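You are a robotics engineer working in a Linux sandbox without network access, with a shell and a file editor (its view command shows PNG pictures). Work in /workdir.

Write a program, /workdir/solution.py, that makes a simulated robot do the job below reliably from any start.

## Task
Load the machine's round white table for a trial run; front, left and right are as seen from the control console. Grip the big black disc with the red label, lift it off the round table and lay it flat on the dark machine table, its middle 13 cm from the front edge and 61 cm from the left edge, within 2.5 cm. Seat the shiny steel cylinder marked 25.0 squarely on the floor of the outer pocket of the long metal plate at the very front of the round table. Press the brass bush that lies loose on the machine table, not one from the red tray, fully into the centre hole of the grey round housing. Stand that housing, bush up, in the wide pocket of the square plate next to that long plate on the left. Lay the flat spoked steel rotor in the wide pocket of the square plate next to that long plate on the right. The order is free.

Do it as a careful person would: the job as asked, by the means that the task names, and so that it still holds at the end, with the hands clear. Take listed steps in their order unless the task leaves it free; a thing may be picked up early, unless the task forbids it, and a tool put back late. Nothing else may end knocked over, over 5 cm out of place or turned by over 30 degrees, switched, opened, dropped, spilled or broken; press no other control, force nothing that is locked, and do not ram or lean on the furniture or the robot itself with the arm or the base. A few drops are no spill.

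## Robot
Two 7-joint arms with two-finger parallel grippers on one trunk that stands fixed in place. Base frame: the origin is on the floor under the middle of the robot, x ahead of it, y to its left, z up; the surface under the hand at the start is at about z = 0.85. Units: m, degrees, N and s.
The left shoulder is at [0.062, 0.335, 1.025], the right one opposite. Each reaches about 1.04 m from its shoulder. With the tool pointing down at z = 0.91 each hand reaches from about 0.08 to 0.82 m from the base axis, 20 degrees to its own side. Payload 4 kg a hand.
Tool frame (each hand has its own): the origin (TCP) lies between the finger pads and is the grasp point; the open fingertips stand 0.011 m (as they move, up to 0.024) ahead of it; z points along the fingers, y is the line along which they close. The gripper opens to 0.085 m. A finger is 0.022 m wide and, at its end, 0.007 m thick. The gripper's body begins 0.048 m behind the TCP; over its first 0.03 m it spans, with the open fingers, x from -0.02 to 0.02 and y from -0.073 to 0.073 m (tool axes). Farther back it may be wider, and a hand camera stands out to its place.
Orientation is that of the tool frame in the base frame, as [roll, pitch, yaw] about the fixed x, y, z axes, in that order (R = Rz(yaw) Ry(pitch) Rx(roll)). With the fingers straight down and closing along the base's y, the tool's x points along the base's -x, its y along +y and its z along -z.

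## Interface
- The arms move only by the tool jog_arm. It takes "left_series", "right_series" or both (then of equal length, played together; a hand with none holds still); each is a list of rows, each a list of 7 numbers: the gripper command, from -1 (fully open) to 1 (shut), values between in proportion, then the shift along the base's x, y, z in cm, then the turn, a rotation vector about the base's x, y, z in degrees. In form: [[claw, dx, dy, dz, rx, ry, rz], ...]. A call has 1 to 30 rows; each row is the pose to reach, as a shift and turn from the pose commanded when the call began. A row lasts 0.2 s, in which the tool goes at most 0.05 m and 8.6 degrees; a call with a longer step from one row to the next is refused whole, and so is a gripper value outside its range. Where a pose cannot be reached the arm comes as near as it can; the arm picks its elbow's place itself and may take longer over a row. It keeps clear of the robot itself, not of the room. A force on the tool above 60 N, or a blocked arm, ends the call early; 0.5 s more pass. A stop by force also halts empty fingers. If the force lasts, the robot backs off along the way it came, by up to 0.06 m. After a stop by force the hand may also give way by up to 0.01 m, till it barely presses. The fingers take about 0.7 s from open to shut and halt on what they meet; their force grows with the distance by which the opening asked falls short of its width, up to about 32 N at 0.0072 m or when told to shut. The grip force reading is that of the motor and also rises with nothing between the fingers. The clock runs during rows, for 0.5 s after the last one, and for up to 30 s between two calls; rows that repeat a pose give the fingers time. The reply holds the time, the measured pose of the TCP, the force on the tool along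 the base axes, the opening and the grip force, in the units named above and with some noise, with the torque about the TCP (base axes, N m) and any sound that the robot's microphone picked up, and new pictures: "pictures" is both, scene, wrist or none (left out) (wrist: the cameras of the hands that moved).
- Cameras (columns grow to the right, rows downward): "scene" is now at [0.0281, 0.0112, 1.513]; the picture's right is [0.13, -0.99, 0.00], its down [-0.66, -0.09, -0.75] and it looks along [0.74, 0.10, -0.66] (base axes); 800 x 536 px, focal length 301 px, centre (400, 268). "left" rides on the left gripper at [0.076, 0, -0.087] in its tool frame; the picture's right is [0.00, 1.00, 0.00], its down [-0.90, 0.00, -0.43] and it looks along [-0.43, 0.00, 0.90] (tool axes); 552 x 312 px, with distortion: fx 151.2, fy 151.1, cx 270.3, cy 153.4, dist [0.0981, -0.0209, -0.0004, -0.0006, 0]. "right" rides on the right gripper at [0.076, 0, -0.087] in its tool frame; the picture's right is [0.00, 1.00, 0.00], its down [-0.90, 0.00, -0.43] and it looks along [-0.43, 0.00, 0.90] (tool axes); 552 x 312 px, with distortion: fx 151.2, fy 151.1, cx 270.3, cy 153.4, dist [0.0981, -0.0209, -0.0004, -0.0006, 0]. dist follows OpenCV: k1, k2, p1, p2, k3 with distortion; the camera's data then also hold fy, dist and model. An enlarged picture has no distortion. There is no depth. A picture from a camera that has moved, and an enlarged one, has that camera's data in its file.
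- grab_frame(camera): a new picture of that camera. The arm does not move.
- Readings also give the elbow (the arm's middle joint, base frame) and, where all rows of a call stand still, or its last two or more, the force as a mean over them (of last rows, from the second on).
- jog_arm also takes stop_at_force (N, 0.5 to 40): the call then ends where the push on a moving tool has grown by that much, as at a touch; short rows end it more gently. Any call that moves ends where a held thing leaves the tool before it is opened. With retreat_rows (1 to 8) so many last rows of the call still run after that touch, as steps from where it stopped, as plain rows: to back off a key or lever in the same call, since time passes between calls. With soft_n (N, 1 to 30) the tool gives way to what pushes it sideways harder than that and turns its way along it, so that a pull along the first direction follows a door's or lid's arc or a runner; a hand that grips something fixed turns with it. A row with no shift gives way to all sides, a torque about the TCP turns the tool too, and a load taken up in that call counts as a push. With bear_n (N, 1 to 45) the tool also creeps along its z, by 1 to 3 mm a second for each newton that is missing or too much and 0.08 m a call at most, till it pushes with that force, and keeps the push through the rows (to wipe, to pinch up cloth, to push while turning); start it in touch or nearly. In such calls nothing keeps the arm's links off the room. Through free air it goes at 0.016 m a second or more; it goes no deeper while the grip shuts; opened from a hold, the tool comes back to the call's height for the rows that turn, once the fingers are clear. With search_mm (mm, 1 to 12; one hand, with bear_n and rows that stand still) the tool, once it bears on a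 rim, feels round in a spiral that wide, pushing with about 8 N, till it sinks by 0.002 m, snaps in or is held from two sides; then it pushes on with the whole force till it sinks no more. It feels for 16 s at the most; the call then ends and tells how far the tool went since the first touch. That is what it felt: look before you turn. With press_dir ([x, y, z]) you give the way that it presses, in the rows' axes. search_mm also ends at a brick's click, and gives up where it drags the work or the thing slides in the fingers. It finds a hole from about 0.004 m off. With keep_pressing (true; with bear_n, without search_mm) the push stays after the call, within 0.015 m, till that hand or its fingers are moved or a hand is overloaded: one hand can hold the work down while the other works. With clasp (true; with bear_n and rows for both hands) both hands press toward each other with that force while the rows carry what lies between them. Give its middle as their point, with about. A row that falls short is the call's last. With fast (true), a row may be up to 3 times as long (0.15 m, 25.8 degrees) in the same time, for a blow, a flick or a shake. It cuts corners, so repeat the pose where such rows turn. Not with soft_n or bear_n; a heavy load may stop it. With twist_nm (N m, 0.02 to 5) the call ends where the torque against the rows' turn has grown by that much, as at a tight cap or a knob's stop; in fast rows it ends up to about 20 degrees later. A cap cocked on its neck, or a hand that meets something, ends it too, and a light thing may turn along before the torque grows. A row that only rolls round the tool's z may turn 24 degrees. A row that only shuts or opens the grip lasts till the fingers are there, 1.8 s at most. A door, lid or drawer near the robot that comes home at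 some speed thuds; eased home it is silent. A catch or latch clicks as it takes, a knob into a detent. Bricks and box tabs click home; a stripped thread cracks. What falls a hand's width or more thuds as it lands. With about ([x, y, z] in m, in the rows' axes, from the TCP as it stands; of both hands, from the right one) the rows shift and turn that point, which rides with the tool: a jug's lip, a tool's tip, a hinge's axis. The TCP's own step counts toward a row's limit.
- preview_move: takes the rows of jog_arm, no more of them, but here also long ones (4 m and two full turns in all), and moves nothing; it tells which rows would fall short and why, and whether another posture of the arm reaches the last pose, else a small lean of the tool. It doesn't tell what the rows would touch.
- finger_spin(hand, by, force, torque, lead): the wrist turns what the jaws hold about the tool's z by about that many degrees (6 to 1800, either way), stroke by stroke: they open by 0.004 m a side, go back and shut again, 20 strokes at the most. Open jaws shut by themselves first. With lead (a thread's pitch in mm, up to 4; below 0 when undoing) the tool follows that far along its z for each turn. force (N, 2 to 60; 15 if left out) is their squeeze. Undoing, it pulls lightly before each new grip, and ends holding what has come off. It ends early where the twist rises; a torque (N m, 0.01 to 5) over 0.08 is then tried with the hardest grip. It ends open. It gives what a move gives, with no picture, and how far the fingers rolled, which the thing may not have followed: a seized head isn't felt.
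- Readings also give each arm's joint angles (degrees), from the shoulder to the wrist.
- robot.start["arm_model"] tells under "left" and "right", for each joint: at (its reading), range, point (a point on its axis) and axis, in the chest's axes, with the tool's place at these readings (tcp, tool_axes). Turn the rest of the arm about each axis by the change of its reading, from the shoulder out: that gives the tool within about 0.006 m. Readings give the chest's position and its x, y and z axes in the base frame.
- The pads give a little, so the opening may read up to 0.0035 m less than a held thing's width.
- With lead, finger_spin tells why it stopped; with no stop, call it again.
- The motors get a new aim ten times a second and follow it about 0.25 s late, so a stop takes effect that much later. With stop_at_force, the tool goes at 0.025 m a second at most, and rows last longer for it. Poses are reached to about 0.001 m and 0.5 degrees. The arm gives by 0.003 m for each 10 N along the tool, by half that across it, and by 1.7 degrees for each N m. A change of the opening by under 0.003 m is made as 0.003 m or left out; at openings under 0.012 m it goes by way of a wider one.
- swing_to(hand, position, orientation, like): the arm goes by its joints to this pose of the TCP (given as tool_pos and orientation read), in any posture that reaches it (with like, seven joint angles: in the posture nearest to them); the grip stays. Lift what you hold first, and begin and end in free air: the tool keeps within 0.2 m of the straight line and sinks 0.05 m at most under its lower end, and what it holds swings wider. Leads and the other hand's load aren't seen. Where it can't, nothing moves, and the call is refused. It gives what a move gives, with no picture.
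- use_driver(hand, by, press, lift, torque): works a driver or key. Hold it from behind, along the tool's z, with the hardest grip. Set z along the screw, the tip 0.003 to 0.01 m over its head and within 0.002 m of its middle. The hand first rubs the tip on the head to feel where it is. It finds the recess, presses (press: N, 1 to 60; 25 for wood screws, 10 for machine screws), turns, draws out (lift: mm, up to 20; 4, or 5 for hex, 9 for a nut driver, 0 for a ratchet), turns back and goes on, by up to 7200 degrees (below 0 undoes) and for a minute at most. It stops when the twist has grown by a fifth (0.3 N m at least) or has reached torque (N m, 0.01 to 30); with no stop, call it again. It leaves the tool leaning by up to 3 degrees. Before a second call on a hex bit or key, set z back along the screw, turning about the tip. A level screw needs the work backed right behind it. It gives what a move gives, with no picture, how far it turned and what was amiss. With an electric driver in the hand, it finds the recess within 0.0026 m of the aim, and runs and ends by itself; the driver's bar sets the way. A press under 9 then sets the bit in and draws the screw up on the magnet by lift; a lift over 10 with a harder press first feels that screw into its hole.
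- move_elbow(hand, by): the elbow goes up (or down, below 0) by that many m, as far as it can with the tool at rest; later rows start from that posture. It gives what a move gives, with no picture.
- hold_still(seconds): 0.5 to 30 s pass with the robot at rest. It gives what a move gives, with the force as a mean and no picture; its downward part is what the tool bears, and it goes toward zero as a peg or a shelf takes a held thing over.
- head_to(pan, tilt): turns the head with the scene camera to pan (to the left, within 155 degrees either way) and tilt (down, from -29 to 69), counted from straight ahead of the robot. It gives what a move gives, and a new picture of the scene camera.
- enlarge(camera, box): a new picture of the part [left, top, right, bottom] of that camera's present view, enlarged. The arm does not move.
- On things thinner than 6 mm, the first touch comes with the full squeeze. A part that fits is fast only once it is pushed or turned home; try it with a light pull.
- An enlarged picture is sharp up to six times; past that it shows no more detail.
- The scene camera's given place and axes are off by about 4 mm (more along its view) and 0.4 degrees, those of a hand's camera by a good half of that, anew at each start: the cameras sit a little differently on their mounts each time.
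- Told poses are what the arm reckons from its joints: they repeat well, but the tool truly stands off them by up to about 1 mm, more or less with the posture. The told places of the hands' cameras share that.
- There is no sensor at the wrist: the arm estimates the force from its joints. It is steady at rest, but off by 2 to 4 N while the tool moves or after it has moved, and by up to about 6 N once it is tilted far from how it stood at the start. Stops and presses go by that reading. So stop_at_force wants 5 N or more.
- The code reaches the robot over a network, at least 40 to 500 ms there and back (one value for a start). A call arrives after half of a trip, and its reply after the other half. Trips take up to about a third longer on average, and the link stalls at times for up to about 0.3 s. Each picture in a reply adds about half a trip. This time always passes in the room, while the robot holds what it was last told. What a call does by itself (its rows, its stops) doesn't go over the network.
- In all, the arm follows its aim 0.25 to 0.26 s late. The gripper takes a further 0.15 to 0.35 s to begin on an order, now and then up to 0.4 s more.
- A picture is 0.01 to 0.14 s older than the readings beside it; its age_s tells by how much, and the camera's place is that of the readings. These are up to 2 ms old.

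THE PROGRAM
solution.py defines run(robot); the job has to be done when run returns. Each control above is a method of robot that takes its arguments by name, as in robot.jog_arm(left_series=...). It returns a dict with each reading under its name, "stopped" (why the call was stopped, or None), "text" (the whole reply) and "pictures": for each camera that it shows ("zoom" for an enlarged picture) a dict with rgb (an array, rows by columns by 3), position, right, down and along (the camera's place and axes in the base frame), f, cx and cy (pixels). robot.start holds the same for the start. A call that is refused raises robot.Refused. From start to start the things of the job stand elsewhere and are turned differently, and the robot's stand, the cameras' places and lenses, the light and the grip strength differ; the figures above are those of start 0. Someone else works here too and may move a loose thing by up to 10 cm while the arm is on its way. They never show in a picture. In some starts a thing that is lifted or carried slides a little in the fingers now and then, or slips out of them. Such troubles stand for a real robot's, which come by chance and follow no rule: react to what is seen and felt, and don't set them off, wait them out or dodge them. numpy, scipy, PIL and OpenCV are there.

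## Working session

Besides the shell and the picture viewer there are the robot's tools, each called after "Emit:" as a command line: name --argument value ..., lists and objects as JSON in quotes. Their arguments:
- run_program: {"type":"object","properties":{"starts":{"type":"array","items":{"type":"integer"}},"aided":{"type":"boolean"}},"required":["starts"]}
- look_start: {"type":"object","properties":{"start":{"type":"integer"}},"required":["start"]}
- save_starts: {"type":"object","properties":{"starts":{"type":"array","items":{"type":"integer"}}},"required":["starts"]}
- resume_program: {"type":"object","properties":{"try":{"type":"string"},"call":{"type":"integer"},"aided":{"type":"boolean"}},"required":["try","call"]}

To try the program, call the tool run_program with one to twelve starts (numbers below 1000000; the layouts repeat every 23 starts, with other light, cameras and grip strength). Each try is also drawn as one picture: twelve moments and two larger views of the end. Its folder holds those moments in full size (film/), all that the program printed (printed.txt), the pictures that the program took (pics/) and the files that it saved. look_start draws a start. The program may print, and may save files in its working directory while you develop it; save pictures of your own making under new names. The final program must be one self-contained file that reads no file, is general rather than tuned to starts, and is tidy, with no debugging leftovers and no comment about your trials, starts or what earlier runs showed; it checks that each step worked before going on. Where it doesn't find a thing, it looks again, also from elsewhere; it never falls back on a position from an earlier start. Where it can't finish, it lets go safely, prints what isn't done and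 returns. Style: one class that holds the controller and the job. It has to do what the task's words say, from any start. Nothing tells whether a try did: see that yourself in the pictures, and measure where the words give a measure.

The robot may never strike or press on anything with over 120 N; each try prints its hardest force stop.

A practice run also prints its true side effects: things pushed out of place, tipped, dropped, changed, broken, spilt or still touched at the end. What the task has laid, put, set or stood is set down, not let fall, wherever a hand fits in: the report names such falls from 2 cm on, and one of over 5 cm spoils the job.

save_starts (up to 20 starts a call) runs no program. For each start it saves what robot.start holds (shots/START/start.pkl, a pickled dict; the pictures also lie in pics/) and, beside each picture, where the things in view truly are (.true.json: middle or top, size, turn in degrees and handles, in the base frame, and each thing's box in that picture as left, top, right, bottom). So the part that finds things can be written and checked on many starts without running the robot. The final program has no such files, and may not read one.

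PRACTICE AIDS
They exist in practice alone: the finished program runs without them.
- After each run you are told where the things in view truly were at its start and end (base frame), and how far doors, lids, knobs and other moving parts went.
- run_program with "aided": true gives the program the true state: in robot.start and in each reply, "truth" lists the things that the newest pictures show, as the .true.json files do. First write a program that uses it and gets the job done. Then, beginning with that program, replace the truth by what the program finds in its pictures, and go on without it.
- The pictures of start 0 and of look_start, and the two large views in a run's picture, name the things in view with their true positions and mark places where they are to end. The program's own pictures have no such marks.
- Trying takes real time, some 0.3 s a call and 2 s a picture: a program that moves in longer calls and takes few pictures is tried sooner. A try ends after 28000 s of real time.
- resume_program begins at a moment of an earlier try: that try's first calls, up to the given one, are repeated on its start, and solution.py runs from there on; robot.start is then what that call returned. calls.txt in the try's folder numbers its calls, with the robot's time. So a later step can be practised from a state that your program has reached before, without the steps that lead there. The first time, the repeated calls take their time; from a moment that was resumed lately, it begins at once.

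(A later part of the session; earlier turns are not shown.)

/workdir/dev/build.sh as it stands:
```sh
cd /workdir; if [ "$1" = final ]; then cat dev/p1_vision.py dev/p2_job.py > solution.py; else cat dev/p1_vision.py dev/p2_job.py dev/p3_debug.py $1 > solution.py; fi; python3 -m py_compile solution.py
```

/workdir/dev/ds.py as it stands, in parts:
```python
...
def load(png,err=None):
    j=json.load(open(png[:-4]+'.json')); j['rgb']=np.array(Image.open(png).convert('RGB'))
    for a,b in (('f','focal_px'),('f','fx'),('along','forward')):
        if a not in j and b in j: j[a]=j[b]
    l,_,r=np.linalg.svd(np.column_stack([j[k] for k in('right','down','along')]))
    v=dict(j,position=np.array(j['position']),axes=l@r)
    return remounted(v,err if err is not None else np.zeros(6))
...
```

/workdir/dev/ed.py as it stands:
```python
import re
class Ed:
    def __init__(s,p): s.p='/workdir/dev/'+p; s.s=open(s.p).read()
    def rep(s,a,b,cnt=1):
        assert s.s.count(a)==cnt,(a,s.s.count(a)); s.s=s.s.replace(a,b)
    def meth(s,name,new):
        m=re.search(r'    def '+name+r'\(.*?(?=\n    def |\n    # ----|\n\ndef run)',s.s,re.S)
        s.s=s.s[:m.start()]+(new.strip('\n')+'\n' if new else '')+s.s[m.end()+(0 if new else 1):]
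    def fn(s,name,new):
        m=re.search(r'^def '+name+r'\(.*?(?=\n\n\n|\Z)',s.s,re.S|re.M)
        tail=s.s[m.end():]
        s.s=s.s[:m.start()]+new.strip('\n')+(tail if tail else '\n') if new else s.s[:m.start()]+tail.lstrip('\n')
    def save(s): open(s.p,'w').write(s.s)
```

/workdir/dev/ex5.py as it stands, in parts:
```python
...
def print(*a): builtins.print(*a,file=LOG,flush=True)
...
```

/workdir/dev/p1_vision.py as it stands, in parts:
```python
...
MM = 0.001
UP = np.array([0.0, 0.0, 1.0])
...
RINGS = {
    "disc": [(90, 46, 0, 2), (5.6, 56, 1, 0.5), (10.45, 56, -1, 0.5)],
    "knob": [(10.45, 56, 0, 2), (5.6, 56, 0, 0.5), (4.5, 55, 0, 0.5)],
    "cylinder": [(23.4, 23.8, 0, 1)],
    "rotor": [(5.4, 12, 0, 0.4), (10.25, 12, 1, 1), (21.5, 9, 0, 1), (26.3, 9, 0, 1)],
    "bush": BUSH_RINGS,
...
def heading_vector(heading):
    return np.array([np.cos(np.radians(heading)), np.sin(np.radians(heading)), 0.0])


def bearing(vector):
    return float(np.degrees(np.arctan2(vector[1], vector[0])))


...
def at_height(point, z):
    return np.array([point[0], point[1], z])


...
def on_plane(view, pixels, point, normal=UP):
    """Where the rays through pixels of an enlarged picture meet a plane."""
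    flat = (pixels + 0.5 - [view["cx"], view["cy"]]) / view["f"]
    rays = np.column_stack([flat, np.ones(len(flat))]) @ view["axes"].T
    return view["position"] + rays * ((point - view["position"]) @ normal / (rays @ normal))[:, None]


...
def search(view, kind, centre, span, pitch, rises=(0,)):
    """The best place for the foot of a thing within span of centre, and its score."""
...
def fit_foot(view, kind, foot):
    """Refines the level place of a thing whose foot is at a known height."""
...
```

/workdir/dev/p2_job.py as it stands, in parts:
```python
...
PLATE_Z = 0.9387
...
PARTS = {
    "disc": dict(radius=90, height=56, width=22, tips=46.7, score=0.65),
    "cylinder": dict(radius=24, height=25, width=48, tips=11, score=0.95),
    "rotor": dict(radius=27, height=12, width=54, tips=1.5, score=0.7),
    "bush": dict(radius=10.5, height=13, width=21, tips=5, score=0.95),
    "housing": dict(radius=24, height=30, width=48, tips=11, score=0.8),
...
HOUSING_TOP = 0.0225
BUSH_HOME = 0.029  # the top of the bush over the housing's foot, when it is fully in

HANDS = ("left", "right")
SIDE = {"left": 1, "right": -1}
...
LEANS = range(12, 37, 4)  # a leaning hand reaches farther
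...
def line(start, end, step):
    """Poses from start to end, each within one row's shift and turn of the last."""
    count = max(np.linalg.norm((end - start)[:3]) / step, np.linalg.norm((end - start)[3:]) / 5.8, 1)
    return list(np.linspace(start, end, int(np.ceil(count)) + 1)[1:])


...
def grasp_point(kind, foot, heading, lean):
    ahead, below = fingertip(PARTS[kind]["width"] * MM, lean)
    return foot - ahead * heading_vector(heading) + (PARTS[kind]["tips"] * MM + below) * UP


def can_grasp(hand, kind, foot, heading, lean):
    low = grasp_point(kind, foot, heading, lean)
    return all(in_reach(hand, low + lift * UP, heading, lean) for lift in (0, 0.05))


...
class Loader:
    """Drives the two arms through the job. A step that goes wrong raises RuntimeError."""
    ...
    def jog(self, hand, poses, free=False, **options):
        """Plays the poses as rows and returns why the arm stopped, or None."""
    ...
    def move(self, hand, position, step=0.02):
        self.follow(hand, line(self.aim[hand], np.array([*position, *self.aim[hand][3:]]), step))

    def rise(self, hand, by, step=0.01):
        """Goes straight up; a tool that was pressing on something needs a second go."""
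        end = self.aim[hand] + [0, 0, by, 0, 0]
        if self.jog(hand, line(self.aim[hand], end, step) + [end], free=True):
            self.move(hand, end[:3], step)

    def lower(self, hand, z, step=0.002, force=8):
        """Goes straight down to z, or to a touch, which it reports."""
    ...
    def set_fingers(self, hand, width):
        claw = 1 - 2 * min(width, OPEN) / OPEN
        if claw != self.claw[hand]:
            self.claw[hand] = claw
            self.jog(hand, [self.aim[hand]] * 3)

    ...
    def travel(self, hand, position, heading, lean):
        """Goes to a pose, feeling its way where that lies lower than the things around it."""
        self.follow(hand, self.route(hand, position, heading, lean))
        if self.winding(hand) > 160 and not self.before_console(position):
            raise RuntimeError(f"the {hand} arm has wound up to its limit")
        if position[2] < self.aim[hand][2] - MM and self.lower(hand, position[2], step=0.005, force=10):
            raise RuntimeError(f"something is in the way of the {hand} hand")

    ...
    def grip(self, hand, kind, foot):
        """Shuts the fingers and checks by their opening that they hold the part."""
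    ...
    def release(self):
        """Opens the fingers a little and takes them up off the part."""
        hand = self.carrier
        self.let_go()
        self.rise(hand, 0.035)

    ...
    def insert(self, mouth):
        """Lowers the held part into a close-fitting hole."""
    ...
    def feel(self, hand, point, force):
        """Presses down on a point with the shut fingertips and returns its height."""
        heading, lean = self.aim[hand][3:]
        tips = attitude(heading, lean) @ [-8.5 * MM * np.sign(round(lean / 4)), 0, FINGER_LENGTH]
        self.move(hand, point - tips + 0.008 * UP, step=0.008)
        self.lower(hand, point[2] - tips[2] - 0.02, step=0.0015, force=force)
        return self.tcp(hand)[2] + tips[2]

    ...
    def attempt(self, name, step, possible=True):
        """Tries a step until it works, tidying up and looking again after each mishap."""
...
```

View /workdir/dev/m.png

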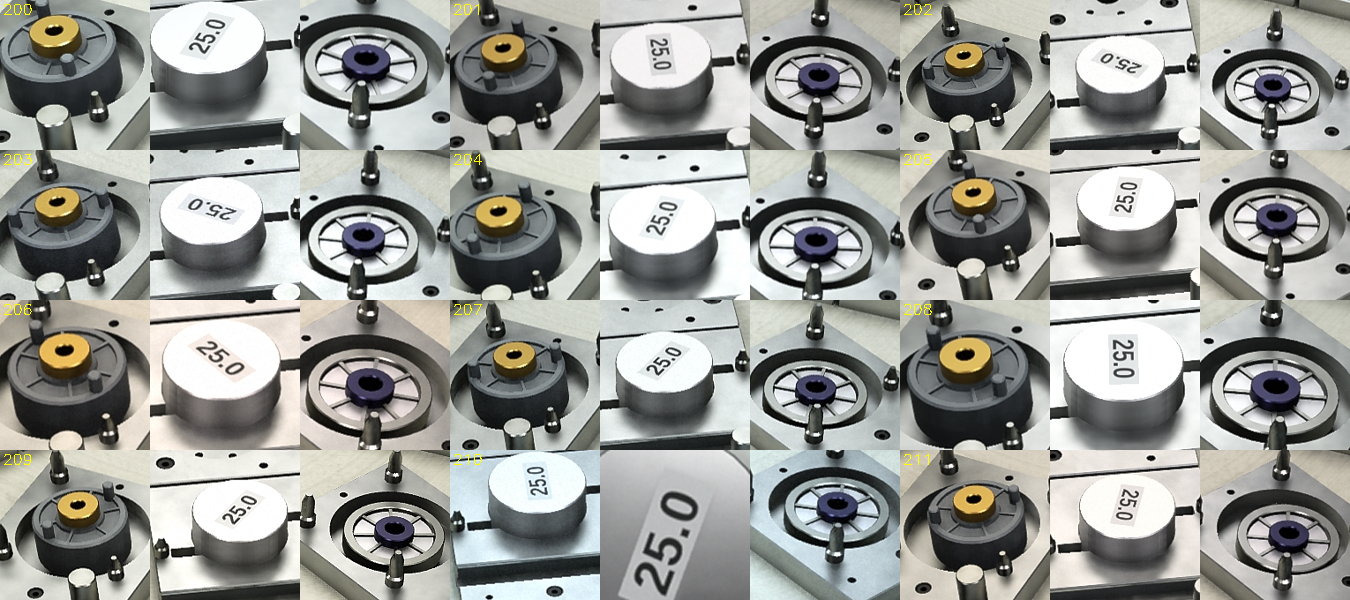

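```bash
cd /workdir && cat > dev/bd.py <<'E'
exec(open('/workdir/dev/ds.py').read())
RINGS['top']=[(3.8,29,0,1)]; RINGS['rim']=[(20.1,22.5,1,1),(23.4,22,0,1)]
for pat in sys.argv[1:]:
  for d in sorted(glob.glob('/workdir/runs/'+pat)):
    files=sorted(glob.glob(d+'/pics/*_zoom.png'),key=lambda f:int(f.split('/')[-1].split('_')[0]))[-6:]
    best=None
    for f in files:
        v=load(f)
        if v['position'][2]<1.3: continue
        c=on_plane(v,np.array([np.array(v['rgb'].shape[1::-1])/2.]),np.array([0,0,.929]))[0]
        foot,s=search(v,'bushed housing',c,0.02,0.5*MM)
        if best is None or s>best[0]: best=(s,foot,v)
    s,foot,v=best; a=fit_foot(v,'top',fit_foot(v,'top',foot)); b=fit_foot(v,'rim',fit_foot(v,'rim',foot))
    ray=a-v['position']; h=np.hypot(*ray[:2])
    print(d[-3:],'%.2f %+.2f'%(s,(a-b)[:2]@ray[:2]/h*(-ray[2]/h)*1000),end=' | ')
  print()
E
python3 dev/bd.py '028*' '029*'; python3 - <<'E'
exec(open('/workdir/dev/ds.py').read())
T=[]
for run in ('029_start202','029_start205'):
    files=sorted(glob.glob(f'/workdir/runs/{run}/pics/*_zoom.png'),key=lambda f:int(f.split('/')[-1].split('_')[0]))
    for f in files:
        j=json.load(open(f[:-4]+'.json')); p=j['position']
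        if p[2]<1.3 and p[0]>0.6 and abs(p[1]+0.05)<0.06: print(run[-3:],f.split('/')[-1][:3],np.round(p,3),end='; ')
    print()
E
```

```text
116 0.81 +0.64 | 117 0.70 +0.25 | 118 0.73 +0.66 | 119 0.82 +0.98 | 120 0.83 +0.74 | 121 0.74 +0.38 | 122 0.73 +0.71 | 135 0.77 +0.93 | 
200 0.64 +0.22 | 201 0.69 +0.21 | 202 0.70 +0.60 | 203 0.72 +0.88 | 204 0.79 +0.92 | 205 0.70 +0.36 | 206 0.81 +0.84 | 207 0.75 +0.81 | 208 0.83 +0.80 | 209 0.77 +0.51 | 210 0.66 +0.22 | 211 0.76 +0.70 | 
202 113 [ 0.728 -0.082  1.214]; 202 115 [ 0.731 -0.085  1.147]; 202 120 [ 0.777 -0.077  1.13 ]; 202 204 [ 0.683 -0.053  1.114]; 202 205 [ 0.683 -0.053  1.114]; 202 220 [ 0.683 -0.051  1.119]; 202 281 [ 0.682 -0.051  1.118]; 
205 112 [ 0.734 -0.088  1.216]; 205 114 [ 0.728 -0.088  1.148]; 205 119 [ 0.776 -0.078  1.131]; 205 199 [ 0.685 -0.052  1.112]; 205 200 [ 0.685 -0.052  1.112]; 205 205 [ 0.735 -0.072  1.086]; 205 216 [ 0.682 -0.052  1.118]; 205 268 [ 0.681 -0.053  1.118]; 205 315 [ 0.694 -0.054  1.118]; 205 317 [ 0.679 -0.053  1.118]; 205 367 [ 0.683 -0.052  1.114]; 205 368 [ 0.683 -0.052  1.114]; 205 379 [ 0.682 -0.054  1.119]; 
```

```bash
cd /workdir && sh dev/build.sh && cat dev/cy.py | head -30; python3 - <<'E'
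from PIL import Image
F=['029_start202/pics/205','029_start202/pics/220','029_start205/pics/205','029_start205/pics/216']
M=Image.new('RGB',(880,500))
for i,f in enumerate(F): M.paste(Image.open(f'/workdir/runs/{f}_zoom.png').convert('RGB').resize((440,250)),(440*(i%2),250*(i//2)))
M.save('/workdir/dev/m.png')
E
```

```text
import glob,re,sys
for d in sorted(glob.glob('/workdir/runs/'+sys.argv[1])):
    L=open(d+'/log.txt').read().split('\n'); on=0; out=[]
    for l in L:
        if '= sight' in l and 'outer pocket' in l: on=1; out.append('||')
        if not on: continue
        m=re.search(r'jog_a \w [\d.]+ \[(.*?)\]',l)
        if m and on==1 and ('bear_n' in l or 'changed' in l or 'stop_at' in l): out.append(('S' if 'search' in l else 'B' if 'bear' in l else 'L')+m[1].split()[2])
        m=re.search(r'TRUE setting master \[(.*?)\] (\d+)',l)
        if m and float(m[1].split(',')[2])<.953: out.append('(%s t%s)'%(m[1].split(',')[2][3:],m[2]))
        if '> release' in l: on=2; out.append('R')
        if '= feel' in l: out.append('f')
        if '= seated' in l or '!! load' in l: out.append(l.split()[-1]); on=0
    print(d.split('_')[-1],' '.join(out))
```

Emit:
run_program --starts '[202,205]' --aided true

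```text
start 202: the program ran to its end; ended at 591 s after 300 calls; force stops 0; side effects: none; picture: runs/030_start202/film.png
truly, at the start (base frame, m): disc middle [0.73, -0.085, 0.967], turned -90.0 degrees; machine table front top [0.348, -0.09, 0.85], turned -90.0 degrees; setting master middle [0.261, -0.029, 0.862], turned 57.0 degrees; first housing nest top [0.682, -0.05, 0.93], turned 180.0 degrees; tall housing middle [0.458, -0.075, 0.865], turned -59.0 degrees; sixth wide nest top [0.71, 0.089, 0.929], turned 150.0 degrees; rotor middle [0.288, -0.183, 0.856], turned -161.0 degrees; first wide nest top [0.71, -0.188, 0.929], turned -150.0 degrees; index button middle [0.556, -0.25, 0.911], slid to -0.0 (shut 0.0, open 0.005); brass bush middle [0.4, -0.19, 0.856], turned -90.0 degrees; ram button middle [0.556, -0.305, 0.911], slid to -0.0 (shut 0.0, open 0.005); gauge button middle [0.556, -0.36, 0.911], slid to -0.0 (shut 0.0, open 0.005); cycle button middle [0.556, -0.415, 0.911], slid to -0.0 (shut 0.0, open 0.005); reset button middle [0.556, -0.47, 0.911], slid to -0.0 (shut 0.0, open 0.005); emergency stop middle [0.556, -0.535, 0.932], slid to 0.0 (shut 0.0, open 0.008); housing middle [0.816, 0.182, 0.943], turned -52.0 degrees
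truly, at the end (base frame, m): disc middle [0.35, 0.21, 0.878], turned -91.0 degrees; machine table front top [0.348, -0.09, 0.85], turned -90.0 degrees; setting master middle [0.682, -0.05, 0.942], turned 53.0 degrees; first housing nest top [0.682, -0.05, 0.93], turned 180.0 degrees; tall housing middle [0.71, 0.089, 0.944], turned -70.0 degrees; sixth wide nest top [0.71, 0.089, 0.929], turned 150.0 degrees; rotor middle [0.71, -0.189, 0.935], turned -132.0 degrees; first wide nest top [0.71, -0.188, 0.929], turned -150.0 degrees; emergency stop middle [0.556, -0.535, 0.932], slid to 0.0 (shut 0.0, open 0.008); lamp switch middle [0.556, -0.61, 0.916], turned to 90.0 degrees (shut 0.0, open 90.0); brass bush middle [0.518, 0.549, 0.86], turned -90.0 degrees; housing middle [0.535, 0.634, 0.867], turned -6.0 degrees; reset button middle [0.556, -0.47, 0.911], slid to -0.0 (shut 0.0, open 0.005); brass bush middle [0.518, 0.515, 0.86], turned -90.0 degrees; housing middle [0.535, 0.695, 0.867], turned -43.0 degrees; brass bush middle [0.518, 0.481, 0.86], turned -90.0 degrees
truly, parts that move: index button slides from 0 (shut) to 5 (open) mm: -0 at the start, -0 to -0 on the way, -0 at the end; ram button slides from 0 (shut) to 5 (open) mm: -0 at the start, -0 to -0 on the way, -0 at the end; gauge button slides from 0 (shut) to 5 (open) mm: -0 at the start, -0 to -0 on the way, -0 at the end; cycle button slides from 0 (shut) to 5 (open) mm: -0 at the start, -0 to -0 on the way, -0 at the end; reset button slides from 0 (shut) to 5 (open) mm: -0 at the start, -0 to -0 on the way, -0 at the end; emergency stop slides from 0 (shut) to 8 (open) mm: 0 at the start, 0 to 0 on the way, 0 at the end; lamp switch turns from 0 (shut) to 90 (open) degrees: 90 at the start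, 90 to 90 on the way, 90 at the end; near box flap turns from 0 (shut) to 175 (open) degrees: 158.1 at the start, 158.1 to 158.1 on the way, 158.1 at the end
While trying to put the cylinder into its pocket: the cylinder is not seated in its pocket.

start 205: the program ran to its end; ended at 390 s after 207 calls; force stops 0; side effects: none; picture: runs/030_start205/film.png
truly, at the start (base frame, m): disc middle [0.73, -0.085, 0.967], turned -90.0 degrees; machine table front top [0.348, -0.09, 0.85], turned -90.0 degrees; setting master middle [0.415, -0.093, 0.862], turned -5.0 degrees; first housing nest top [0.682, -0.05, 0.93], turned 180.0 degrees; tall housing middle [0.341, -0.041, 0.865], turned -161.0 degrees; sixth wide nest top [0.71, 0.088, 0.929], turned 150.0 degrees; rotor middle [0.338, -0.523, 0.856], turned -51.0 degrees; first wide nest top [0.71, -0.189, 0.929], turned -150.0 degrees; brass bush middle [0.4, -0.19, 0.856], turned -90.0 degrees; index button middle [0.556, -0.25, 0.911], slid to -0.0 (shut 0.0, open 0.005); ram button middle [0.556, -0.305, 0.911], slid to -0.0 (shut 0.0, open 0.005); gauge button middle [0.556, -0.36, 0.911], slid to -0.0 (shut 0.0, open 0.005); housing middle [0.816, 0.182, 0.943], turned -52.0 degrees; cycle button middle [0.556, -0.415, 0.911], slid to -0.0 (shut 0.0, open 0.005)
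truly, at the end (base frame, m): disc middle [0.351, 0.209, 0.878], turned -94.0 degrees; machine table front top [0.348, -0.09, 0.85], turned -90.0 degrees; setting master middle [0.682, -0.05, 0.942], turned -7.0 degrees; first housing nest top [0.682, -0.05, 0.93], turned 180.0 degrees; tall housing middle [0.709, 0.088, 0.944], turned -174.0 degrees; sixth wide nest top [0.71, 0.088, 0.929], turned 150.0 degrees; rotor middle [0.71, -0.187, 0.935], turned -21.0 degrees; first wide nest top [0.71, -0.189, 0.929], turned -150.0 degrees; emergency stop middle [0.556, -0.535, 0.932], slid to 0.0 (shut 0.0, open 0.008); lamp switch middle [0.556, -0.61, 0.916], turned to 90.0 degrees (shut 0.0, open 90.0); brass bush middle [0.518, 0.549, 0.86], turned -90.0 degrees; housing middle [0.535, 0.634, 0.867], turned -6.0 degrees; reset button middle [0.556, -0.47, 0.911], slid to -0.0 (shut 0.0, open 0.005); brass bush middle [0.518, 0.515, 0.86], turned -90.0 degrees; housing middle [0.535, 0.695, 0.867], turned -43.0 degrees; brass bush middle [0.518, 0.481, 0.86], turned -90.0 degrees
truly, parts that move: index button slides from 0 (shut) to 5 (open) mm: -0 at the start, -0 to -0 on the way, -0 at the end; ram button slides from 0 (shut) to 5 (open) mm: -0 at the start, -0 to -0 on the way, -0 at the end; gauge button slides from 0 (shut) to 5 (open) mm: -0 at the start, -0 to -0 on the way, -0 at the end; cycle button slides from 0 (shut) to 5 (open) mm: -0 at the start, -0 to -0 on the way, -0 at the end; emergency stop slides from 0 (shut) to 8 (open) mm: 0 at the start, 0 to 0 on the way, 0 at the end; lamp switch turns from 0 (shut) to 90 (open) degrees: 90 at the start, 90 to 90 on the way, 90 at the end; reset button slides from 0 (shut) to 5 (open) mm: -0 at the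 start, -0 to -0 on the way, -0 at the end; near box flap turns from 0 (shut) to 175 (open) degrees: 158.1 at the start, 158.1 to 158.1 on the way, 158.1 at the end
```

```bash
cd /workdir && cp dev/final_v1.py solution.py && python3 dev/cy.py '030*' | cut -c1-500; cat > dev/fe.py <<'E'
import glob,re,sys,numpy as np
for pat in sys.argv[1:]:
  for d in sorted(glob.glob('/workdir/runs/'+pat)):
    on=0;H=[];out=[]
    for l in open(d+'/log.txt'):
        m=re.search(r'TRUE setting master \[(.*?)\] (\d+)',l)
        if m: t=m[1].split(',')[2][3:]+'t'+m[2]
        if '> square_cyl' in l: on=1
        if '= square_cyl' in l: on=0
        m=re.search(r'= feel \w+ \[.*? ([\d.]+)\] (\d+) -> ([\d.]+)',l)
        if m and on:
            if not H: t0=t
            H.append(float(m[3])*1000-float(m[1]))
            if len(H)==4: out.append('%s:%.1f/%.1f'%(t0,np.ptp(H),np.mean(H))+(' '+str(np.round(H,1)) if np.ptp(H)>.65 else ''));H=[]
    print(d[-3:],*out,end=' | ')
E
python3 dev/fe.py '030*'; echo; echo; python3 dev/fe.py '024*' '028*'
```

```text
start202 || L979.3 L969.1 (949 t12) B968.7 (948 t13) R (948 t14) f f f f f f f f f f f f False
start205 || L980.4 L972.7 (951 t0) B972.7 S963.5 (943 t0) R (942 t0) f f f f True
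202 948t14:5.1/7.5 [ 5.6 10.   9.5  4.9] 948t14:5.0/7.5 [ 5.7 10.   9.4  5. ] 948t14:4.5/7.3 [5.7 9.6 9.  5.1] 948t14:5.0/7.7 [ 5.8 10.2  9.7  5.2] 948t14:5.4/1.8 [5.8 0.5 0.6 0.4] 942t0:0.3/0.5 | 205 942t0:0.2/0.7 | 

100 942t0:0.2/0.6 | 101 948t8:5.4/3.9 [6.1 6.7 1.3 1.4] 942t0:0.2/1.4 | 102 942t0:0.2/0.5 | 103 942t0:0.1/0.4 | 104 942t0:0.2/0.6 | 105 | 106 942t0:0.1/0.5 | 107 942t0:0.2/0.9 | 108 942t0:0.4/0.9 | 109 942t0:0.3/0.2 | 110 942t0:0.1/0.7 | 111 942t0:0.3/0.4 | 116 942t0:0.1/0.1 | 117 942t0:0.2/0.5 | 118 948t7:6.1/3.4 [6.4 4.2 2.6 0.3] 942t0:0.2/0.3 | 119 942t0:0.4/-0.5 | 120 942t0:0.0/0.5 | 121 948t13:4.3/7.6 [6.2 9.9 8.7 5.6] 948t11:9.0/4.7 [7.  9.9 0.9 1.1] 942t0:0.1/1.0 | 122 942t0:0.2/0.8 | 135 942t0:0.3/0.6 | 
```

```bash
cd /workdir/dev && python3 - <<'E'
from ed import Ed
e=Ed('p2_job.py')
e.meth('square_cylinder','''
    def square_cylinder(self, hand):
        """Feels all round the cylinder's top and presses a high edge down; tells whether it sits level and low."""
        top = self.goals["cylinder"] + PARTS["cylinder"]["height"] * MM * UP
        sides = np.array([heading_vector(self.aim[hand][3] + turn) for turn in (0, 90, 180, 270)])
        self.set_fingers(hand, 0)
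        self.move(hand, top + 0.045 * UP)
        for force in (15, 22, 28):
            heights = []
            for side in sides:
                heights.append(self.feel(hand, top + 0.013 * side, 12))
                self.rise(hand, 0.008)
            seated = np.ptp(heights) < 0.7 * MM and np.mean(heights) < top[2] + 4 * MM
            if seated:
                break
            self.feel(hand, top + 0.019 * heading_vector(bearing(heights @ sides)) + 0.01 * UP, force)
            self.rise(hand, 0.008)
        self.rise(hand, 0.03)
        return seated
''')
e.save()
E
cp extra.py extra_drop.py; sed -i 's/s\.line(/line(/' extra_drop.py; cat > extra.py <<'E'

def _work(s):
    s.attempt('a', s.find_machine); s.attempt('b', s.look_round); s.attempt('c', s.move_disc)
    s.attempt('d', partial(s.load_pocket, 'cylinder'))
    rng = np.random.default_rng(int(abs(s.middle[0]) * 1e7)); h = 'right'; floor = s.goals['cylinder']
    def again():
        hd = rng.choice([52, -22]); lean = next(l for l in LEANS if can_grasp(h, 'cylinder', floor, hd, l))
        g = grasp_point('cylinder', floor, hd, lean); s.set_fingers(h, 0.062)
        s.travel(h, g + 0.03 * UP, hd, lean); s.lower(h, g[2]); s.grip(h, 'cylinder', floor); s.rise(h, 0.045, 0.004)
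        s.insert(at_height(floor, PLATE_Z) + rng.uniform(0.6, 1.6) * MM * heading_vector(hd + rng.choice([0, 180]) + rng.uniform(-30, 30)))
        s.release()
        return s.seated('cylinder')
    for i in range(10):
        if not again(): print('FAILED', i); break
Loader.work = _work
E
cd /workdir; sh dev/build.sh dev/extra.py
```

```text
(no output)
```

Emit:
run_program --starts '[202,118]' --aided true

```text
start 202: the program ran to its end; ended at 738 s after 355 calls; force stops 0; side effects: none; picture: runs/031_start202/film.png
truly, at the start (base frame, m): disc middle [0.73, -0.085, 0.967], turned -90.0 degrees; machine table front top [0.348, -0.09, 0.85], turned -90.0 degrees; setting master middle [0.261, -0.029, 0.862], turned 57.0 degrees; first housing nest top [0.682, -0.05, 0.93], turned 180.0 degrees; tall housing middle [0.458, -0.075, 0.865], turned -59.0 degrees; sixth wide nest top [0.71, 0.089, 0.929], turned 150.0 degrees; rotor middle [0.288, -0.183, 0.856], turned -161.0 degrees; first wide nest top [0.71, -0.188, 0.929], turned -150.0 degrees; index button middle [0.556, -0.25, 0.911], slid to -0.0 (shut 0.0, open 0.005); brass bush middle [0.4, -0.19, 0.856], turned -90.0 degrees; ram button middle [0.556, -0.305, 0.911], slid to -0.0 (shut 0.0, open 0.005); gauge button middle [0.556, -0.36, 0.911], slid to -0.0 (shut 0.0, open 0.005); cycle button middle [0.556, -0.415, 0.911], slid to -0.0 (shut 0.0, open 0.005); reset button middle [0.556, -0.47, 0.911], slid to -0.0 (shut 0.0, open 0.005); emergency stop middle [0.556, -0.535, 0.932], slid to 0.0 (shut 0.0, open 0.008); housing middle [0.816, 0.182, 0.943], turned -52.0 degrees
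truly, at the end (base frame, m): disc middle [0.35, 0.209, 0.878], turned -90.0 degrees; machine table front top [0.348, -0.09, 0.85], turned -90.0 degrees; setting master middle [0.682, -0.05, 0.942], turned 53.0 degrees; first housing nest top [0.682, -0.05, 0.93], turned 180.0 degrees; tall housing middle [0.458, -0.075, 0.865], turned -59.0 degrees; sixth wide nest top [0.71, 0.089, 0.929], turned 150.0 degrees; rotor middle [0.288, -0.183, 0.856], turned -161.0 degrees; first wide nest top [0.71, -0.188, 0.929], turned -150.0 degrees; index button middle [0.556, -0.25, 0.911], slid to -0.0 (shut 0.0, open 0.005); round table middle [0.95, -0.05, 0.919], turned to -0.0 degrees (shut 0.0, open 360.0); housing middle [0.816, 0.182, 0.943], turned -52.0 degrees; ram button middle [0.556, -0.305, 0.911], slid to -0.0 (shut 0.0, open 0.005); brass bush middle [0.518, 0.549, 0.86], turned -90.0 degrees; housing middle [0.535, 0.634, 0.867], turned -6.0 degrees; brass bush middle [0.518, 0.515, 0.86], turned -90.0 degrees; housing middle [0.535, 0.695, 0.867], turned -43.0 degrees
truly, parts that move: index button slides from 0 (shut) to 5 (open) mm: -0 at the start, -0 to -0 on the way, -0 at the end; ram button slides from 0 (shut) to 5 (open) mm: -0 at the start, -0 to -0 on the way, -0 at the end; gauge button slides from 0 (shut) to 5 (open) mm: -0 at the start, -0 to -0 on the way, -0 at the end; cycle button slides from 0 (shut) to 5 (open) mm: -0 at the start, -0 to -0 on the way, -0 at the end; reset button slides from 0 (shut) to 5 (open) mm: -0 at the start, -0 to -0 on the way, -0 at the end; emergency stop slides from 0 (shut) to 8 (open) mm: 0 at the start, 0 to 0 on the way, 0 at the end; lamp switch turns from 0 (shut) to 90 (open) degrees: 90 at the start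, 90 to 90 on the way, 90 at the end; near box flap turns from 0 (shut) to 175 (open) degrees: 158.1 at the start, 158.1 to 158.1 on the way, 158.1 at the end
FAILED 5

start 118: the program ran to its end; ended at 820 s after 344 calls; force stops 0; side effects: none; picture: runs/031_start118/film.png
truly, at the start (base frame, m): disc middle [0.78, -0.135, 0.967], turned -90.0 degrees; machine table front top [0.398, -0.14, 0.85], turned -90.0 degrees; setting master middle [0.36, -0.088, 0.862], turned -55.0 degrees; first housing nest top [0.732, -0.1, 0.93], turned 180.0 degrees; tall housing middle [0.349, -0.18, 0.865], turned 65.0 degrees; sixth wide nest top [0.76, 0.038, 0.929], turned 150.0 degrees; rotor middle [0.506, -0.405, 0.856], turned 162.0 degrees; first wide nest top [0.76, -0.239, 0.929], turned -150.0 degrees; brass bush middle [0.45, -0.24, 0.856], turned -90.0 degrees; index button middle [0.606, -0.3, 0.911], slid to -0.0 (shut 0.0, open 0.005); brass bush middle [0.568, 0.431, 0.86], turned -90.0 degrees
truly, at the end (base frame, m): disc middle [0.401, 0.158, 0.878], turned -90.0 degrees; machine table front top [0.398, -0.14, 0.85], turned -90.0 degrees; setting master middle [0.732, -0.1, 0.942], turned -51.0 degrees; first housing nest top [0.732, -0.1, 0.93], turned 180.0 degrees; tall housing middle [0.349, -0.18, 0.865], turned 65.0 degrees; sixth wide nest top [0.76, 0.038, 0.929], turned 150.0 degrees; rotor middle [0.506, -0.405, 0.856], turned 162.0 degrees; first wide nest top [0.76, -0.239, 0.929], turned -150.0 degrees; index button middle [0.606, -0.3, 0.911], slid to -0.0 (shut 0.0, open 0.005); round table middle [1.0, -0.1, 0.919], turned to -0.0 degrees (shut 0.0, open 360.0); housing middle [0.866, 0.132,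 0.943], turned -52.0 degrees; ram button middle [0.606, -0.355, 0.911], slid to -0.0 (shut 0.0, open 0.005); housing middle [0.585, 0.584, 0.867], turned -6.0 degrees; housing middle [0.585, 0.645, 0.867], turned -43.0 degrees; brass bush middle [0.568, 0.499, 0.86], turned -90.0 degrees; gauge button middle [0.606, -0.41, 0.911], slid to -0.0 (shut 0.0, open 0.005)
truly, parts that move: index button slides from 0 (shut) to 5 (open) mm: -0 at the start, -0 to -0 on the way, -0 at the end; emergency stop slides from 0 (shut) to 8 (open) mm: 0 at the start, 0 to 0 on the way, 0 at the end; lamp switch turns from 0 (shut) to 90 (open) degrees: 90 at the start, 90 to 90 on the way, 90 at the end; reset button slides from 0 (shut) to 5 (open) mm: -0 at the start, -0 to -0 on the way, -0 at the end; cycle button slides from 0 (shut) to 5 (open) mm: -0 at the start, -0 to -0 on the way, -0 at the end; ram button slides from 0 (shut) to 5 (open) mm: -0 at the start, -0 to -0 on the way, -0 at the end; gauge button slides from 0 (shut) to 5 (open) mm: -0 at the start, -0 to -0 on the way, -0 at the end; near box flap turns from 0 (shut) to 175 (open) degrees: 158.1 at the start, 158.1 to 158.1 on the way, 158.1 at the end
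FAILED 4
```

```bash
cd /workdir && cp dev/final_v1.py solution.py && cat > dev/fe.py <<'E'
import glob,re,sys,numpy as np
for pat in sys.argv[1:]:
  for d in sorted(glob.glob('/workdir/runs/'+pat)):
    on=0;H=[];out=[]
    for l in open(d+'/log.txt'):
        m=re.search(r'TRUE setting master \[(.*?)\] (\d+)',l)
        if m: t=m[1].split(',')[2][3:]+'t'+m[2]
        if '> square_cyl' in l: on=1
        if '= square_cyl' in l: on=0; out.append(l.split()[-1]+('\n   ' if any('P' in o for o in out[-3:]) else ' |'))
        m=re.search(r'= feel \w+ \[.*? ([\d.]+)\] (\d+) -> ([\d.]+)',l)
        if m and on:
            if m[2]!='12': out.append('P'+m[2]+'>'+t); continue
            if not H: t0=t
            H.append(float(m[3])*1000-float(m[1]))
            if len(H)==4: out.append(t0+(str(np.round(H,1)) if np.ptp(H)>.65 else ''));H=[]
    print(d[-3:],*out)
E
python3 dev/fe.py '031*'; L=runs/031_start118/log.txt; n=$(grep -n "= feel .* 28 ->" $L | tail -1 | cut -d: -f1); grep -B5 "= feel .* \(15\|22\|28\) ->" $L | grep "stop_at\|= feel" | tail -6 | sed 's/ \+/ /g; s/J ([^)]*)//' | cut -c1-120
```

```text
118 942t0 True | 948t11[5.3 7.6 8.4 5.5] P15>942t0 942t0 True
    947t11[7.8 4.1 3.  5.9] P15>947t10 942t0 True
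    942t0 True | 942t0 True | 948t13[8.1 3.8 3.  7.1] P15>947t12 947t12[7.9 3.8 3.2 7. ] P22>947t12 947t12[7.8 4.  3.3 7. ] P28>942t0 False
   
202 946t10[3.  4.  0.5 0.6] P15>942t0 942t0 True
    942t0 True | 942t0 True | 942t0 True | 942t0 True | 942t0 True | 948t14[8.8 4.3 4.9 7.9] P15>947t12 947t12[8.3 4.2 3.5 7.7] P22>947t12 947t12[8.  4.1 3.8 7.6] P28>942t0 False
   
 #307 jog_a r 744.6 [750.6 -103.5 990.2] (-180,-18,18.8) F (-1.8,-1.5,0.4) w 0.0  {'stop_at_force': 15} stopped in row 1
 = feel right [750.2 -104.0 965.0] 15 -> 0.9647
 #322 jog_a r 777.2 [750.4 -103.9 990.0] (179.9,-18.2,18.8) F (-0.6,-1.3,1.5) w 0.0  {'stop_at_force': 22} stopped in ro
 = feel right [750.0 -104.4 965.0] 22 -> 0.9645
 #337 jog_a r 809.6 [751.3 -104.6 980.7] (179.8,-18.2,18.9) F (-3,-2.5,11.5) w 0.0  {'stop_at_force': 28} 
 = feel right [750.1 -104.2 965.0] 28 -> 0.9552
```

```bash
cd /workdir/dev && python3 - <<'E'
from ed import Ed
e=Ed('p2_job.py')
e.meth('square_cylinder','''
    def square_cylinder(self, hand):
        """Feels all round the cylinder's top and presses a high edge down; tells whether it sits level and low."""
        top = self.goals["cylinder"] + PARTS["cylinder"]["height"] * MM * UP
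        sides = np.array([heading_vector(self.aim[hand][3] + turn) for turn in (0, 90, 180, 270)])

        def press(offset, force=12):
            height = self.feel(hand, top + offset, force)
            self.rise(hand, 0.008)
            return height

        self.set_fingers(hand, 0)
        self.move(hand, top + 0.045 * UP)
        heights = [press(0.013 * side) for side in sides]
        for force in (20, 28, 34):
            if np.ptp(heights) > LEVEL:
                press(0.019 * heading_vector(bearing(heights @ sides)) + 0.01 * UP, force)
                heights = [press(0.013 * side) for side in sides]
        self.rise(hand, 0.03)
        return np.ptp(heights) <= LEVEL and np.mean(heights) < top[2] + 4 * MM
''')
e.rep('''when it is fully in
''','''when it is fully in
LEVEL = 0.0007  # how much the heights felt on a squarely seated cylinder may differ
''')
e.save()
E
cd /workdir; sh dev/build.sh dev/extra.py
```

```text
(no output)
```

Emit:
run_program --starts '[202,118]' --aided true

```text
start 202: the program ran to its end; ended at 678 s after 343 calls; force stops 0; side effects: none; picture: runs/032_start202/film.png
truly, at the start (base frame, m): disc middle [0.73, -0.085, 0.967], turned -90.0 degrees; machine table front top [0.348, -0.09, 0.85], turned -90.0 degrees; setting master middle [0.261, -0.029, 0.862], turned 57.0 degrees; first housing nest top [0.682, -0.05, 0.93], turned 180.0 degrees; tall housing middle [0.458, -0.075, 0.865], turned -59.0 degrees; sixth wide nest top [0.71, 0.089, 0.929], turned 150.0 degrees; rotor middle [0.288, -0.183, 0.856], turned -161.0 degrees; first wide nest top [0.71, -0.188, 0.929], turned -150.0 degrees; index button middle [0.556, -0.25, 0.911], slid to -0.0 (shut 0.0, open 0.005);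 brass bush middle [0.4, -0.19, 0.856], turned -90.0 degrees; ram button middle [0.556, -0.305, 0.911], slid to -0.0 (shut 0.0, open 0.005); gauge button middle [0.556, -0.36, 0.911], slid to -0.0 (shut 0.0, open 0.005); cycle button middle [0.556, -0.415, 0.911], slid to -0.0 (shut 0.0, open 0.005); reset button middle [0.556, -0.47, 0.911], slid to -0.0 (shut 0.0, open 0.005); emergency stop middle [0.556, -0.535, 0.932], slid to 0.0 (shut 0.0, open 0.008); housing middle [0.816, 0.182, 0.943], turned -52.0 degrees
truly, at the end (base frame, m): disc middle [0.35, 0.209, 0.878], turned -90.0 degrees; machine table front top [0.348, -0.09, 0.85], turned -90.0 degrees; setting master middle [0.683, -0.049, 0.947], turned 53.0 degrees; first housing nest top [0.682, -0.05, 0.93], turned 180.0 degrees; tall housing middle [0.447, -0.022, 0.865], turned -56.0 degrees; sixth wide nest top [0.71, 0.089, 0.929], turned 150.0 degrees; rotor middle [0.288, -0.183, 0.856], turned -161.0 degrees; first wide nest top [0.71, -0.188, 0.929], turned -150.0 degrees; index button middle [0.556, -0.25, 0.911], slid to -0.0 (shut 0.0, open 0.005); round table middle [0.95, -0.05, 0.919], turned to -0.0 degrees (shut 0.0, open 360.0); housing middle [0.816, 0.182, 0.943], turned -52.0 degrees; ram button middle [0.556, -0.305, 0.911], slid to -0.0 (shut 0.0, open 0.005); brass bush middle [0.518, 0.549, 0.86], turned -90.0 degrees; housing middle [0.535, 0.634, 0.867], turned -6.0 degrees; brass bush middle [0.518, 0.515, 0.86], turned -90.0 degrees; housing middle [0.535, 0.695, 0.867], turned -43.0 degrees
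truly, parts that move: index button slides from 0 (shut) to 5 (open) mm: -0 at the start, -0 to -0 on the way, -0 at the end; ram button slides from 0 (shut) to 5 (open) mm: -0 at the start, -0 to -0 on the way, -0 at the end; gauge button slides from 0 (shut) to 5 (open) mm: -0 at the start, -0 to -0 on the way, -0 at the end; cycle button slides from 0 (shut) to 5 (open) mm: -0 at the start, -0 to -0 on the way, -0 at the end; reset button slides from 0 (shut) to 5 (open) mm: -0 at the start, -0 to -0 on the way, -0 at the end; emergency stop slides from 0 (shut) to 8 (open) mm: 0 at the start, 0 to 0 on the way, 0 at the end; lamp switch turns from 0 (shut) to 90 (open) degrees: 90 at the start, 90 to 90 on the way, 90 at the end; near box flap turns from 0 (shut) to 175 (open) degrees: 158.1 at the start, 158.1 to 158.1 on the way, 158.1 at the end
While trying to b: the housing is no longer in its place.
FAILED 2

start 118: the program ran to its end; ended at 820 s after 354 calls; force stops 0; side effects: none; picture: runs/032_start118/film.png
truly, at the start (base frame, m): disc middle [0.78, -0.135, 0.967], turned -90.0 degrees; machine table front top [0.398, -0.14, 0.85], turned -90.0 degrees; setting master middle [0.36, -0.088, 0.862], turned -55.0 degrees; first housing nest top [0.732, -0.1, 0.93], turned 180.0 degrees; tall housing middle [0.349, -0.18, 0.865], turned 65.0 degrees; sixth wide nest top [0.76, 0.038, 0.929], turned 150.0 degrees; rotor middle [0.506, -0.405, 0.856], turned 162.0 degrees; first wide nest top [0.76, -0.239, 0.929], turned -150.0 degrees; brass bush middle [0.45, -0.24, 0.856], turned -90.0 degrees; index button middle [0.606, -0.3, 0.911], slid to -0.0 (shut 0.0, open 0.005); brass bush middle [0.568, 0.431, 0.86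], turned -90.0 degrees
truly, at the end (base frame, m): disc middle [0.401, 0.159, 0.878], turned -90.0 degrees; machine table front top [0.398, -0.14, 0.85], turned -90.0 degrees; setting master middle [0.734, -0.1, 0.947], turned -53.0 degrees; first housing nest top [0.732, -0.1, 0.93], turned 180.0 degrees; tall housing middle [0.349, -0.18, 0.865], turned 65.0 degrees; sixth wide nest top [0.76, 0.038, 0.929], turned 150.0 degrees; rotor middle [0.506, -0.405, 0.856], turned 162.0 degrees; first wide nest top [0.76, -0.239, 0.929], turned -150.0 degrees; index button middle [0.606, -0.3, 0.911], slid to -0.0 (shut 0.0, open 0.005); round table middle [1.0, -0.1, 0.919], turned to -0.0 degrees (shut 0.0, open 360.0); housing middle [0.866, 0.132, 0.943], turned -52.0 degrees; ram button middle [0.606, -0.355, 0.911], slid to -0.0 (shut 0.0, open 0.005); gauge button middle [0.606, -0.41, 0.911], slid to -0.0 (shut 0.0, open 0.005); housing middle [0.585, 0.584, 0.867], turned -6.0 degrees; housing middle [0.585, 0.645, 0.867], turned -43.0 degrees; brass bush middle [0.45, -0.24, 0.856], turned -90.0 degrees
truly, parts that move: index button slides from 0 (shut) to 5 (open) mm: -0 at the start, -0 to -0 on the way, -0 at the end; emergency stop slides from 0 (shut) to 8 (open) mm: 0 at the start, 0 to 0 on the way, 0 at the end; lamp switch turns from 0 (shut) to 90 (open) degrees: 90 at the start, 90 to 90 on the way, 90 at the end; reset button slides from 0 (shut) to 5 (open) mm: -0 at the start, -0 to -0 on the way, -0 at the end; cycle button slides from 0 (shut) to 5 (open) mm: -0 at the start, -0 to -0 on the way, -0 at the end; ram button slides from 0 (shut) to 5 (open) mm: -0 at the start, -0 to -0 on the way, -0 at the end; gauge button slides from 0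 (shut) to 5 (open) mm: -0 at the start, -0 to -0 on the way, -0 at the end; near box flap turns from 0 (shut) to 175 (open) degrees: 158.1 at the start, 158.1 to 158.1 on the way, 158.1 at the end
FAILED 3
```

```bash
cd /workdir && cp dev/final_v1.py solution.py && python3 dev/fe.py '032*'; for s in 118 202; do L=runs/032_start$s/log.txt; n=$(grep -n "> insert" $L | tail -1 | cut -d: -f1); sed -n "$n,$((n+28))p" $L | grep "jog_a\|TRUE" | sed 's/ \+/ /g; s/J ([^)]*)//' | cut -c1-110 | tail -11;  grep -B5 "= feel .* \(20\|34\|28\) ->" $L | grep "stop_at\|TRUE" | tail -5 | sed 's/ \+/ /g; s/J ([^)]*)//' | cut -c1-120; done
```

```text
118 942t0 True | 947t11[4.6 8.1 7.9 4.4] P20>942t0 942t0 True
    948t13[8.3 4.  3.7 6.9] P20>947t12 947t12[7.7 3.9 3.1 7. ] P28>942t0 942t0 True
    942t0 True | 947t12[4.2 8.3 9.2 5. ] P20>947t12 947t12[4.2 8.4 9.  5.1] P28>947t12 947t12[4.2 8.1 9.  5. ] P34>947t12 947t12[4.3 8.3 9.1 5.1] False
   
202 947t10[3.6 0.5 0.6 0.7] P20>942t0 942t0 True
    948t14[ 5.6 10.3  8.9  4.8] P20>947t11 947t11[6.3 0.6 0.5 0.5] P28>942t0 942t0 True
    942t0 True | 947t12[4.  5.7 9.5 7.4] P20>947t12 947t12[4.3 5.6 9.2 7.7] P28>947t12 947t12[4.2 5.7 9.4 7.9] P34>947t12 947t12[4.1 5.6 9.1 7.7] False
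   
 TRUE setting master [0.731, -0.101, 0.951] 0 [0.939, 0.964]
 #272 jog_a r 644.4 [729.2 -100.7 972.3] (-179.9,-16.3,-21.8) F (-2.4,-1.2,5.4) w 48.0  {'bear_n': 9} 
 #273 jog_a r 652.4 [733.1 -99.8 969.6] (179.1,-15.9,-21.1) F (-1.6,-2.4,-4) w 48.0  {'bear_n': 12, 'search_mm
 TRUE setting master [0.734, -0.1, 0.949] 12 [0.93, 0.968]
 #274 jog_a r 654.4 [733.0 -99.4 970.0] (178.9,-15.9,-21.1) F (-1.8,-2,-0.5) w 57.6  
 TRUE setting master [0.734, -0.1, 0.947] 12 [0.928, 0.967]
 #275 jog_a r 655.8 [733.0 -99.4 970.0] (178.9,-15.9,-21.1) F (-1.6,-1.9,-0.7) w 57.6  
 #276 jog_a r 657.7 [732.7 -99.4 1005.6] (179,-15.9,-21.1) F (-1,-0.6,-1.6) w 57.6  
 #277 jog_a r 659.8 [732.7 -99.3 1005.3] (178.9,-15.9,-21.1) F (-1.1,-0.5,-1.4) w 85.1  
 #278 jog_a r 661.2 [732.7 -99.3 1005.3] (178.9,-15.9,-21.1) F (-1.2,-0.5,-1.4) w 85.1  
 #279 jog_a r 664.1 [688.6 -113.8 1012.5] (178.9,-18.2,19.2) F (-0.9,-0.6,-1.2) w 85.1  
 TRUE setting master [0.734, -0.1, 0.947] 12 [0.928, 0.966]
 #313 jog_a r 738.6 [713.5 -94.2 989.7] (179.9,-19,18.7) F (-7.7,-2.6,22.5) w 0.0  {'stop_at_force': 28} 
 TRUE setting master [0.734, -0.1, 0.947] 12 [0.928, 0.966]
 #334 jog_a r 782.5 [714.7 -94.6 989.9] (-179.9,-18.2,19.3) F (-6.6,-3.4,19.4) w 0.0  {'stop_at_force': 34} 
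 TRUE setting master [0.734, -0.1, 0.947] 12 [0.928, 0.966]
 TRUE setting master [0.681, -0.051, 0.958] 0 [0.946, 0.971]
 #264 jog_a r 534.4 [679.8 -52.5 972.3] (-179.9,-12.1,52.1) F (-0.5,0.3,-0.1) w 47.9  {'stop_at_force': 8} sto
 TRUE setting master [0.681, -0.052, 0.951] 0 [0.939, 0.964]
 #265 jog_a r 536.3 [679.9 -52.4 972.1] (-179.9,-12.3,52.1) F (-1.3,-0.5,6) w 47.9  {'bear_n': 9} 
 TRUE setting master [0.681, -0.051, 0.951] 1 [0.938, 0.964]
 #266 jog_a r 545.0 [681.9 -49.4 968.2] (179.5,-13.7,52.3) F (1.8,1.4,-1.9) w 47.9  {'bear_n': 12, 'search_mm'
 TRUE setting master [0.683, -0.049, 0.948] 13 [0.93, 0.965]
 #267 jog_a r 546.7 [681.9 -49.3 968.2] (179.5,-13.7,52.3) F (1.3,1,-0.4) w 57.5  
 #268 jog_a r 548.4 [681.3 -49.8 1003.5] (179.5,-13.7,52.3) F (2.5,-0.4,0.2) w 57.5  
 #269 jog_a r 550.3 [681.3 -49.8 1003.4] (179.5,-13.7,52.3) F (2.4,-0.4,0.2) w 85.3  
 #270 jog_a r 552.6 [640.2 -68.9 1012.2] (179.8,-18.1,24.2) F (-0.4,0.5,0.5) w 85.3  
 TRUE setting master [0.683, -0.051, 0.947] 11 [0.93, 0.965]
 #205 jog_a r 419.9 [698.7 -40.8 981.0] (-180,-18.3,24.2) F (-2.2,-2.4,12.3) w 0.0  {'stop_at_force': 28} 
 #287 jog_a r 583.8 [668.1 -62.3 989.7] (179.3,-18.3,24.4) F (-1.1,0.6,2.2) w 0.0  {'stop_at_force': 20} stopped in row 
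 #302 jog_a r 612.1 [669.3 -63.9 989.7] (179.5,-18.8,24.4) F (-4.6,-4,24.5) w 0.0  {'stop_at_force': 28} 
 #323 jog_a r 646.8 [669.5 -64.5 989.8] (-179.7,-18.6,24.2) F (-4.8,-2.4,23.2) w 0.0  {'stop_at_force': 34} 
```

```bash
cd /workdir/dev && python3 - <<'E'
from ed import Ed
e=Ed('p2_job.py')
e.meth('square_cylinder','''
    def square_cylinder(self, hand):
        """Feels all round the cylinder's top and presses a high edge down; tells whether it sits level and low."""
        top = self.goals["cylinder"] + PARTS["cylinder"]["height"] * MM * UP
        sides = np.array([heading_vector(self.aim[hand][3] + turn) for turn in (0, 90, 180, 270)])

        def height(side):
            z = self.feel(hand, top + 0.013 * side, 12)
            self.rise(hand, 0.008)
            return z

        self.set_fingers(hand, 0)
        self.move(hand, top + 0.045 * UP)
        heights = [height(side) for side in sides]
        for stroke in (0.012, 0.017, 0.022):
            if np.ptp(heights) > LEVEL:
                # Stroking outward as well as down takes the low side off the wall that it is wedged against.
                outward = heading_vector(bearing(heights @ sides))
                self.feel(hand, top + 0.017 * outward + 0.01 * UP, 8)
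                end = self.aim[hand] + [*stroke * (0.35 * outward - UP), 0, 0]
                self.jog(hand, line(self.aim[hand], end, 0.002), stop_at_force=35)
                self.rise(hand, stroke + 0.008)
                heights = [height(side) for side in sides]
        self.rise(hand, 0.03)
        return np.ptp(heights) <= LEVEL and np.mean(heights) < top[2] + 4 * MM
''')
e.save()
E
sed -i 's/range(10)/range(14)/' extra.py; cd /workdir; sh dev/build.sh dev/extra.py
```

```text
(no output)
```

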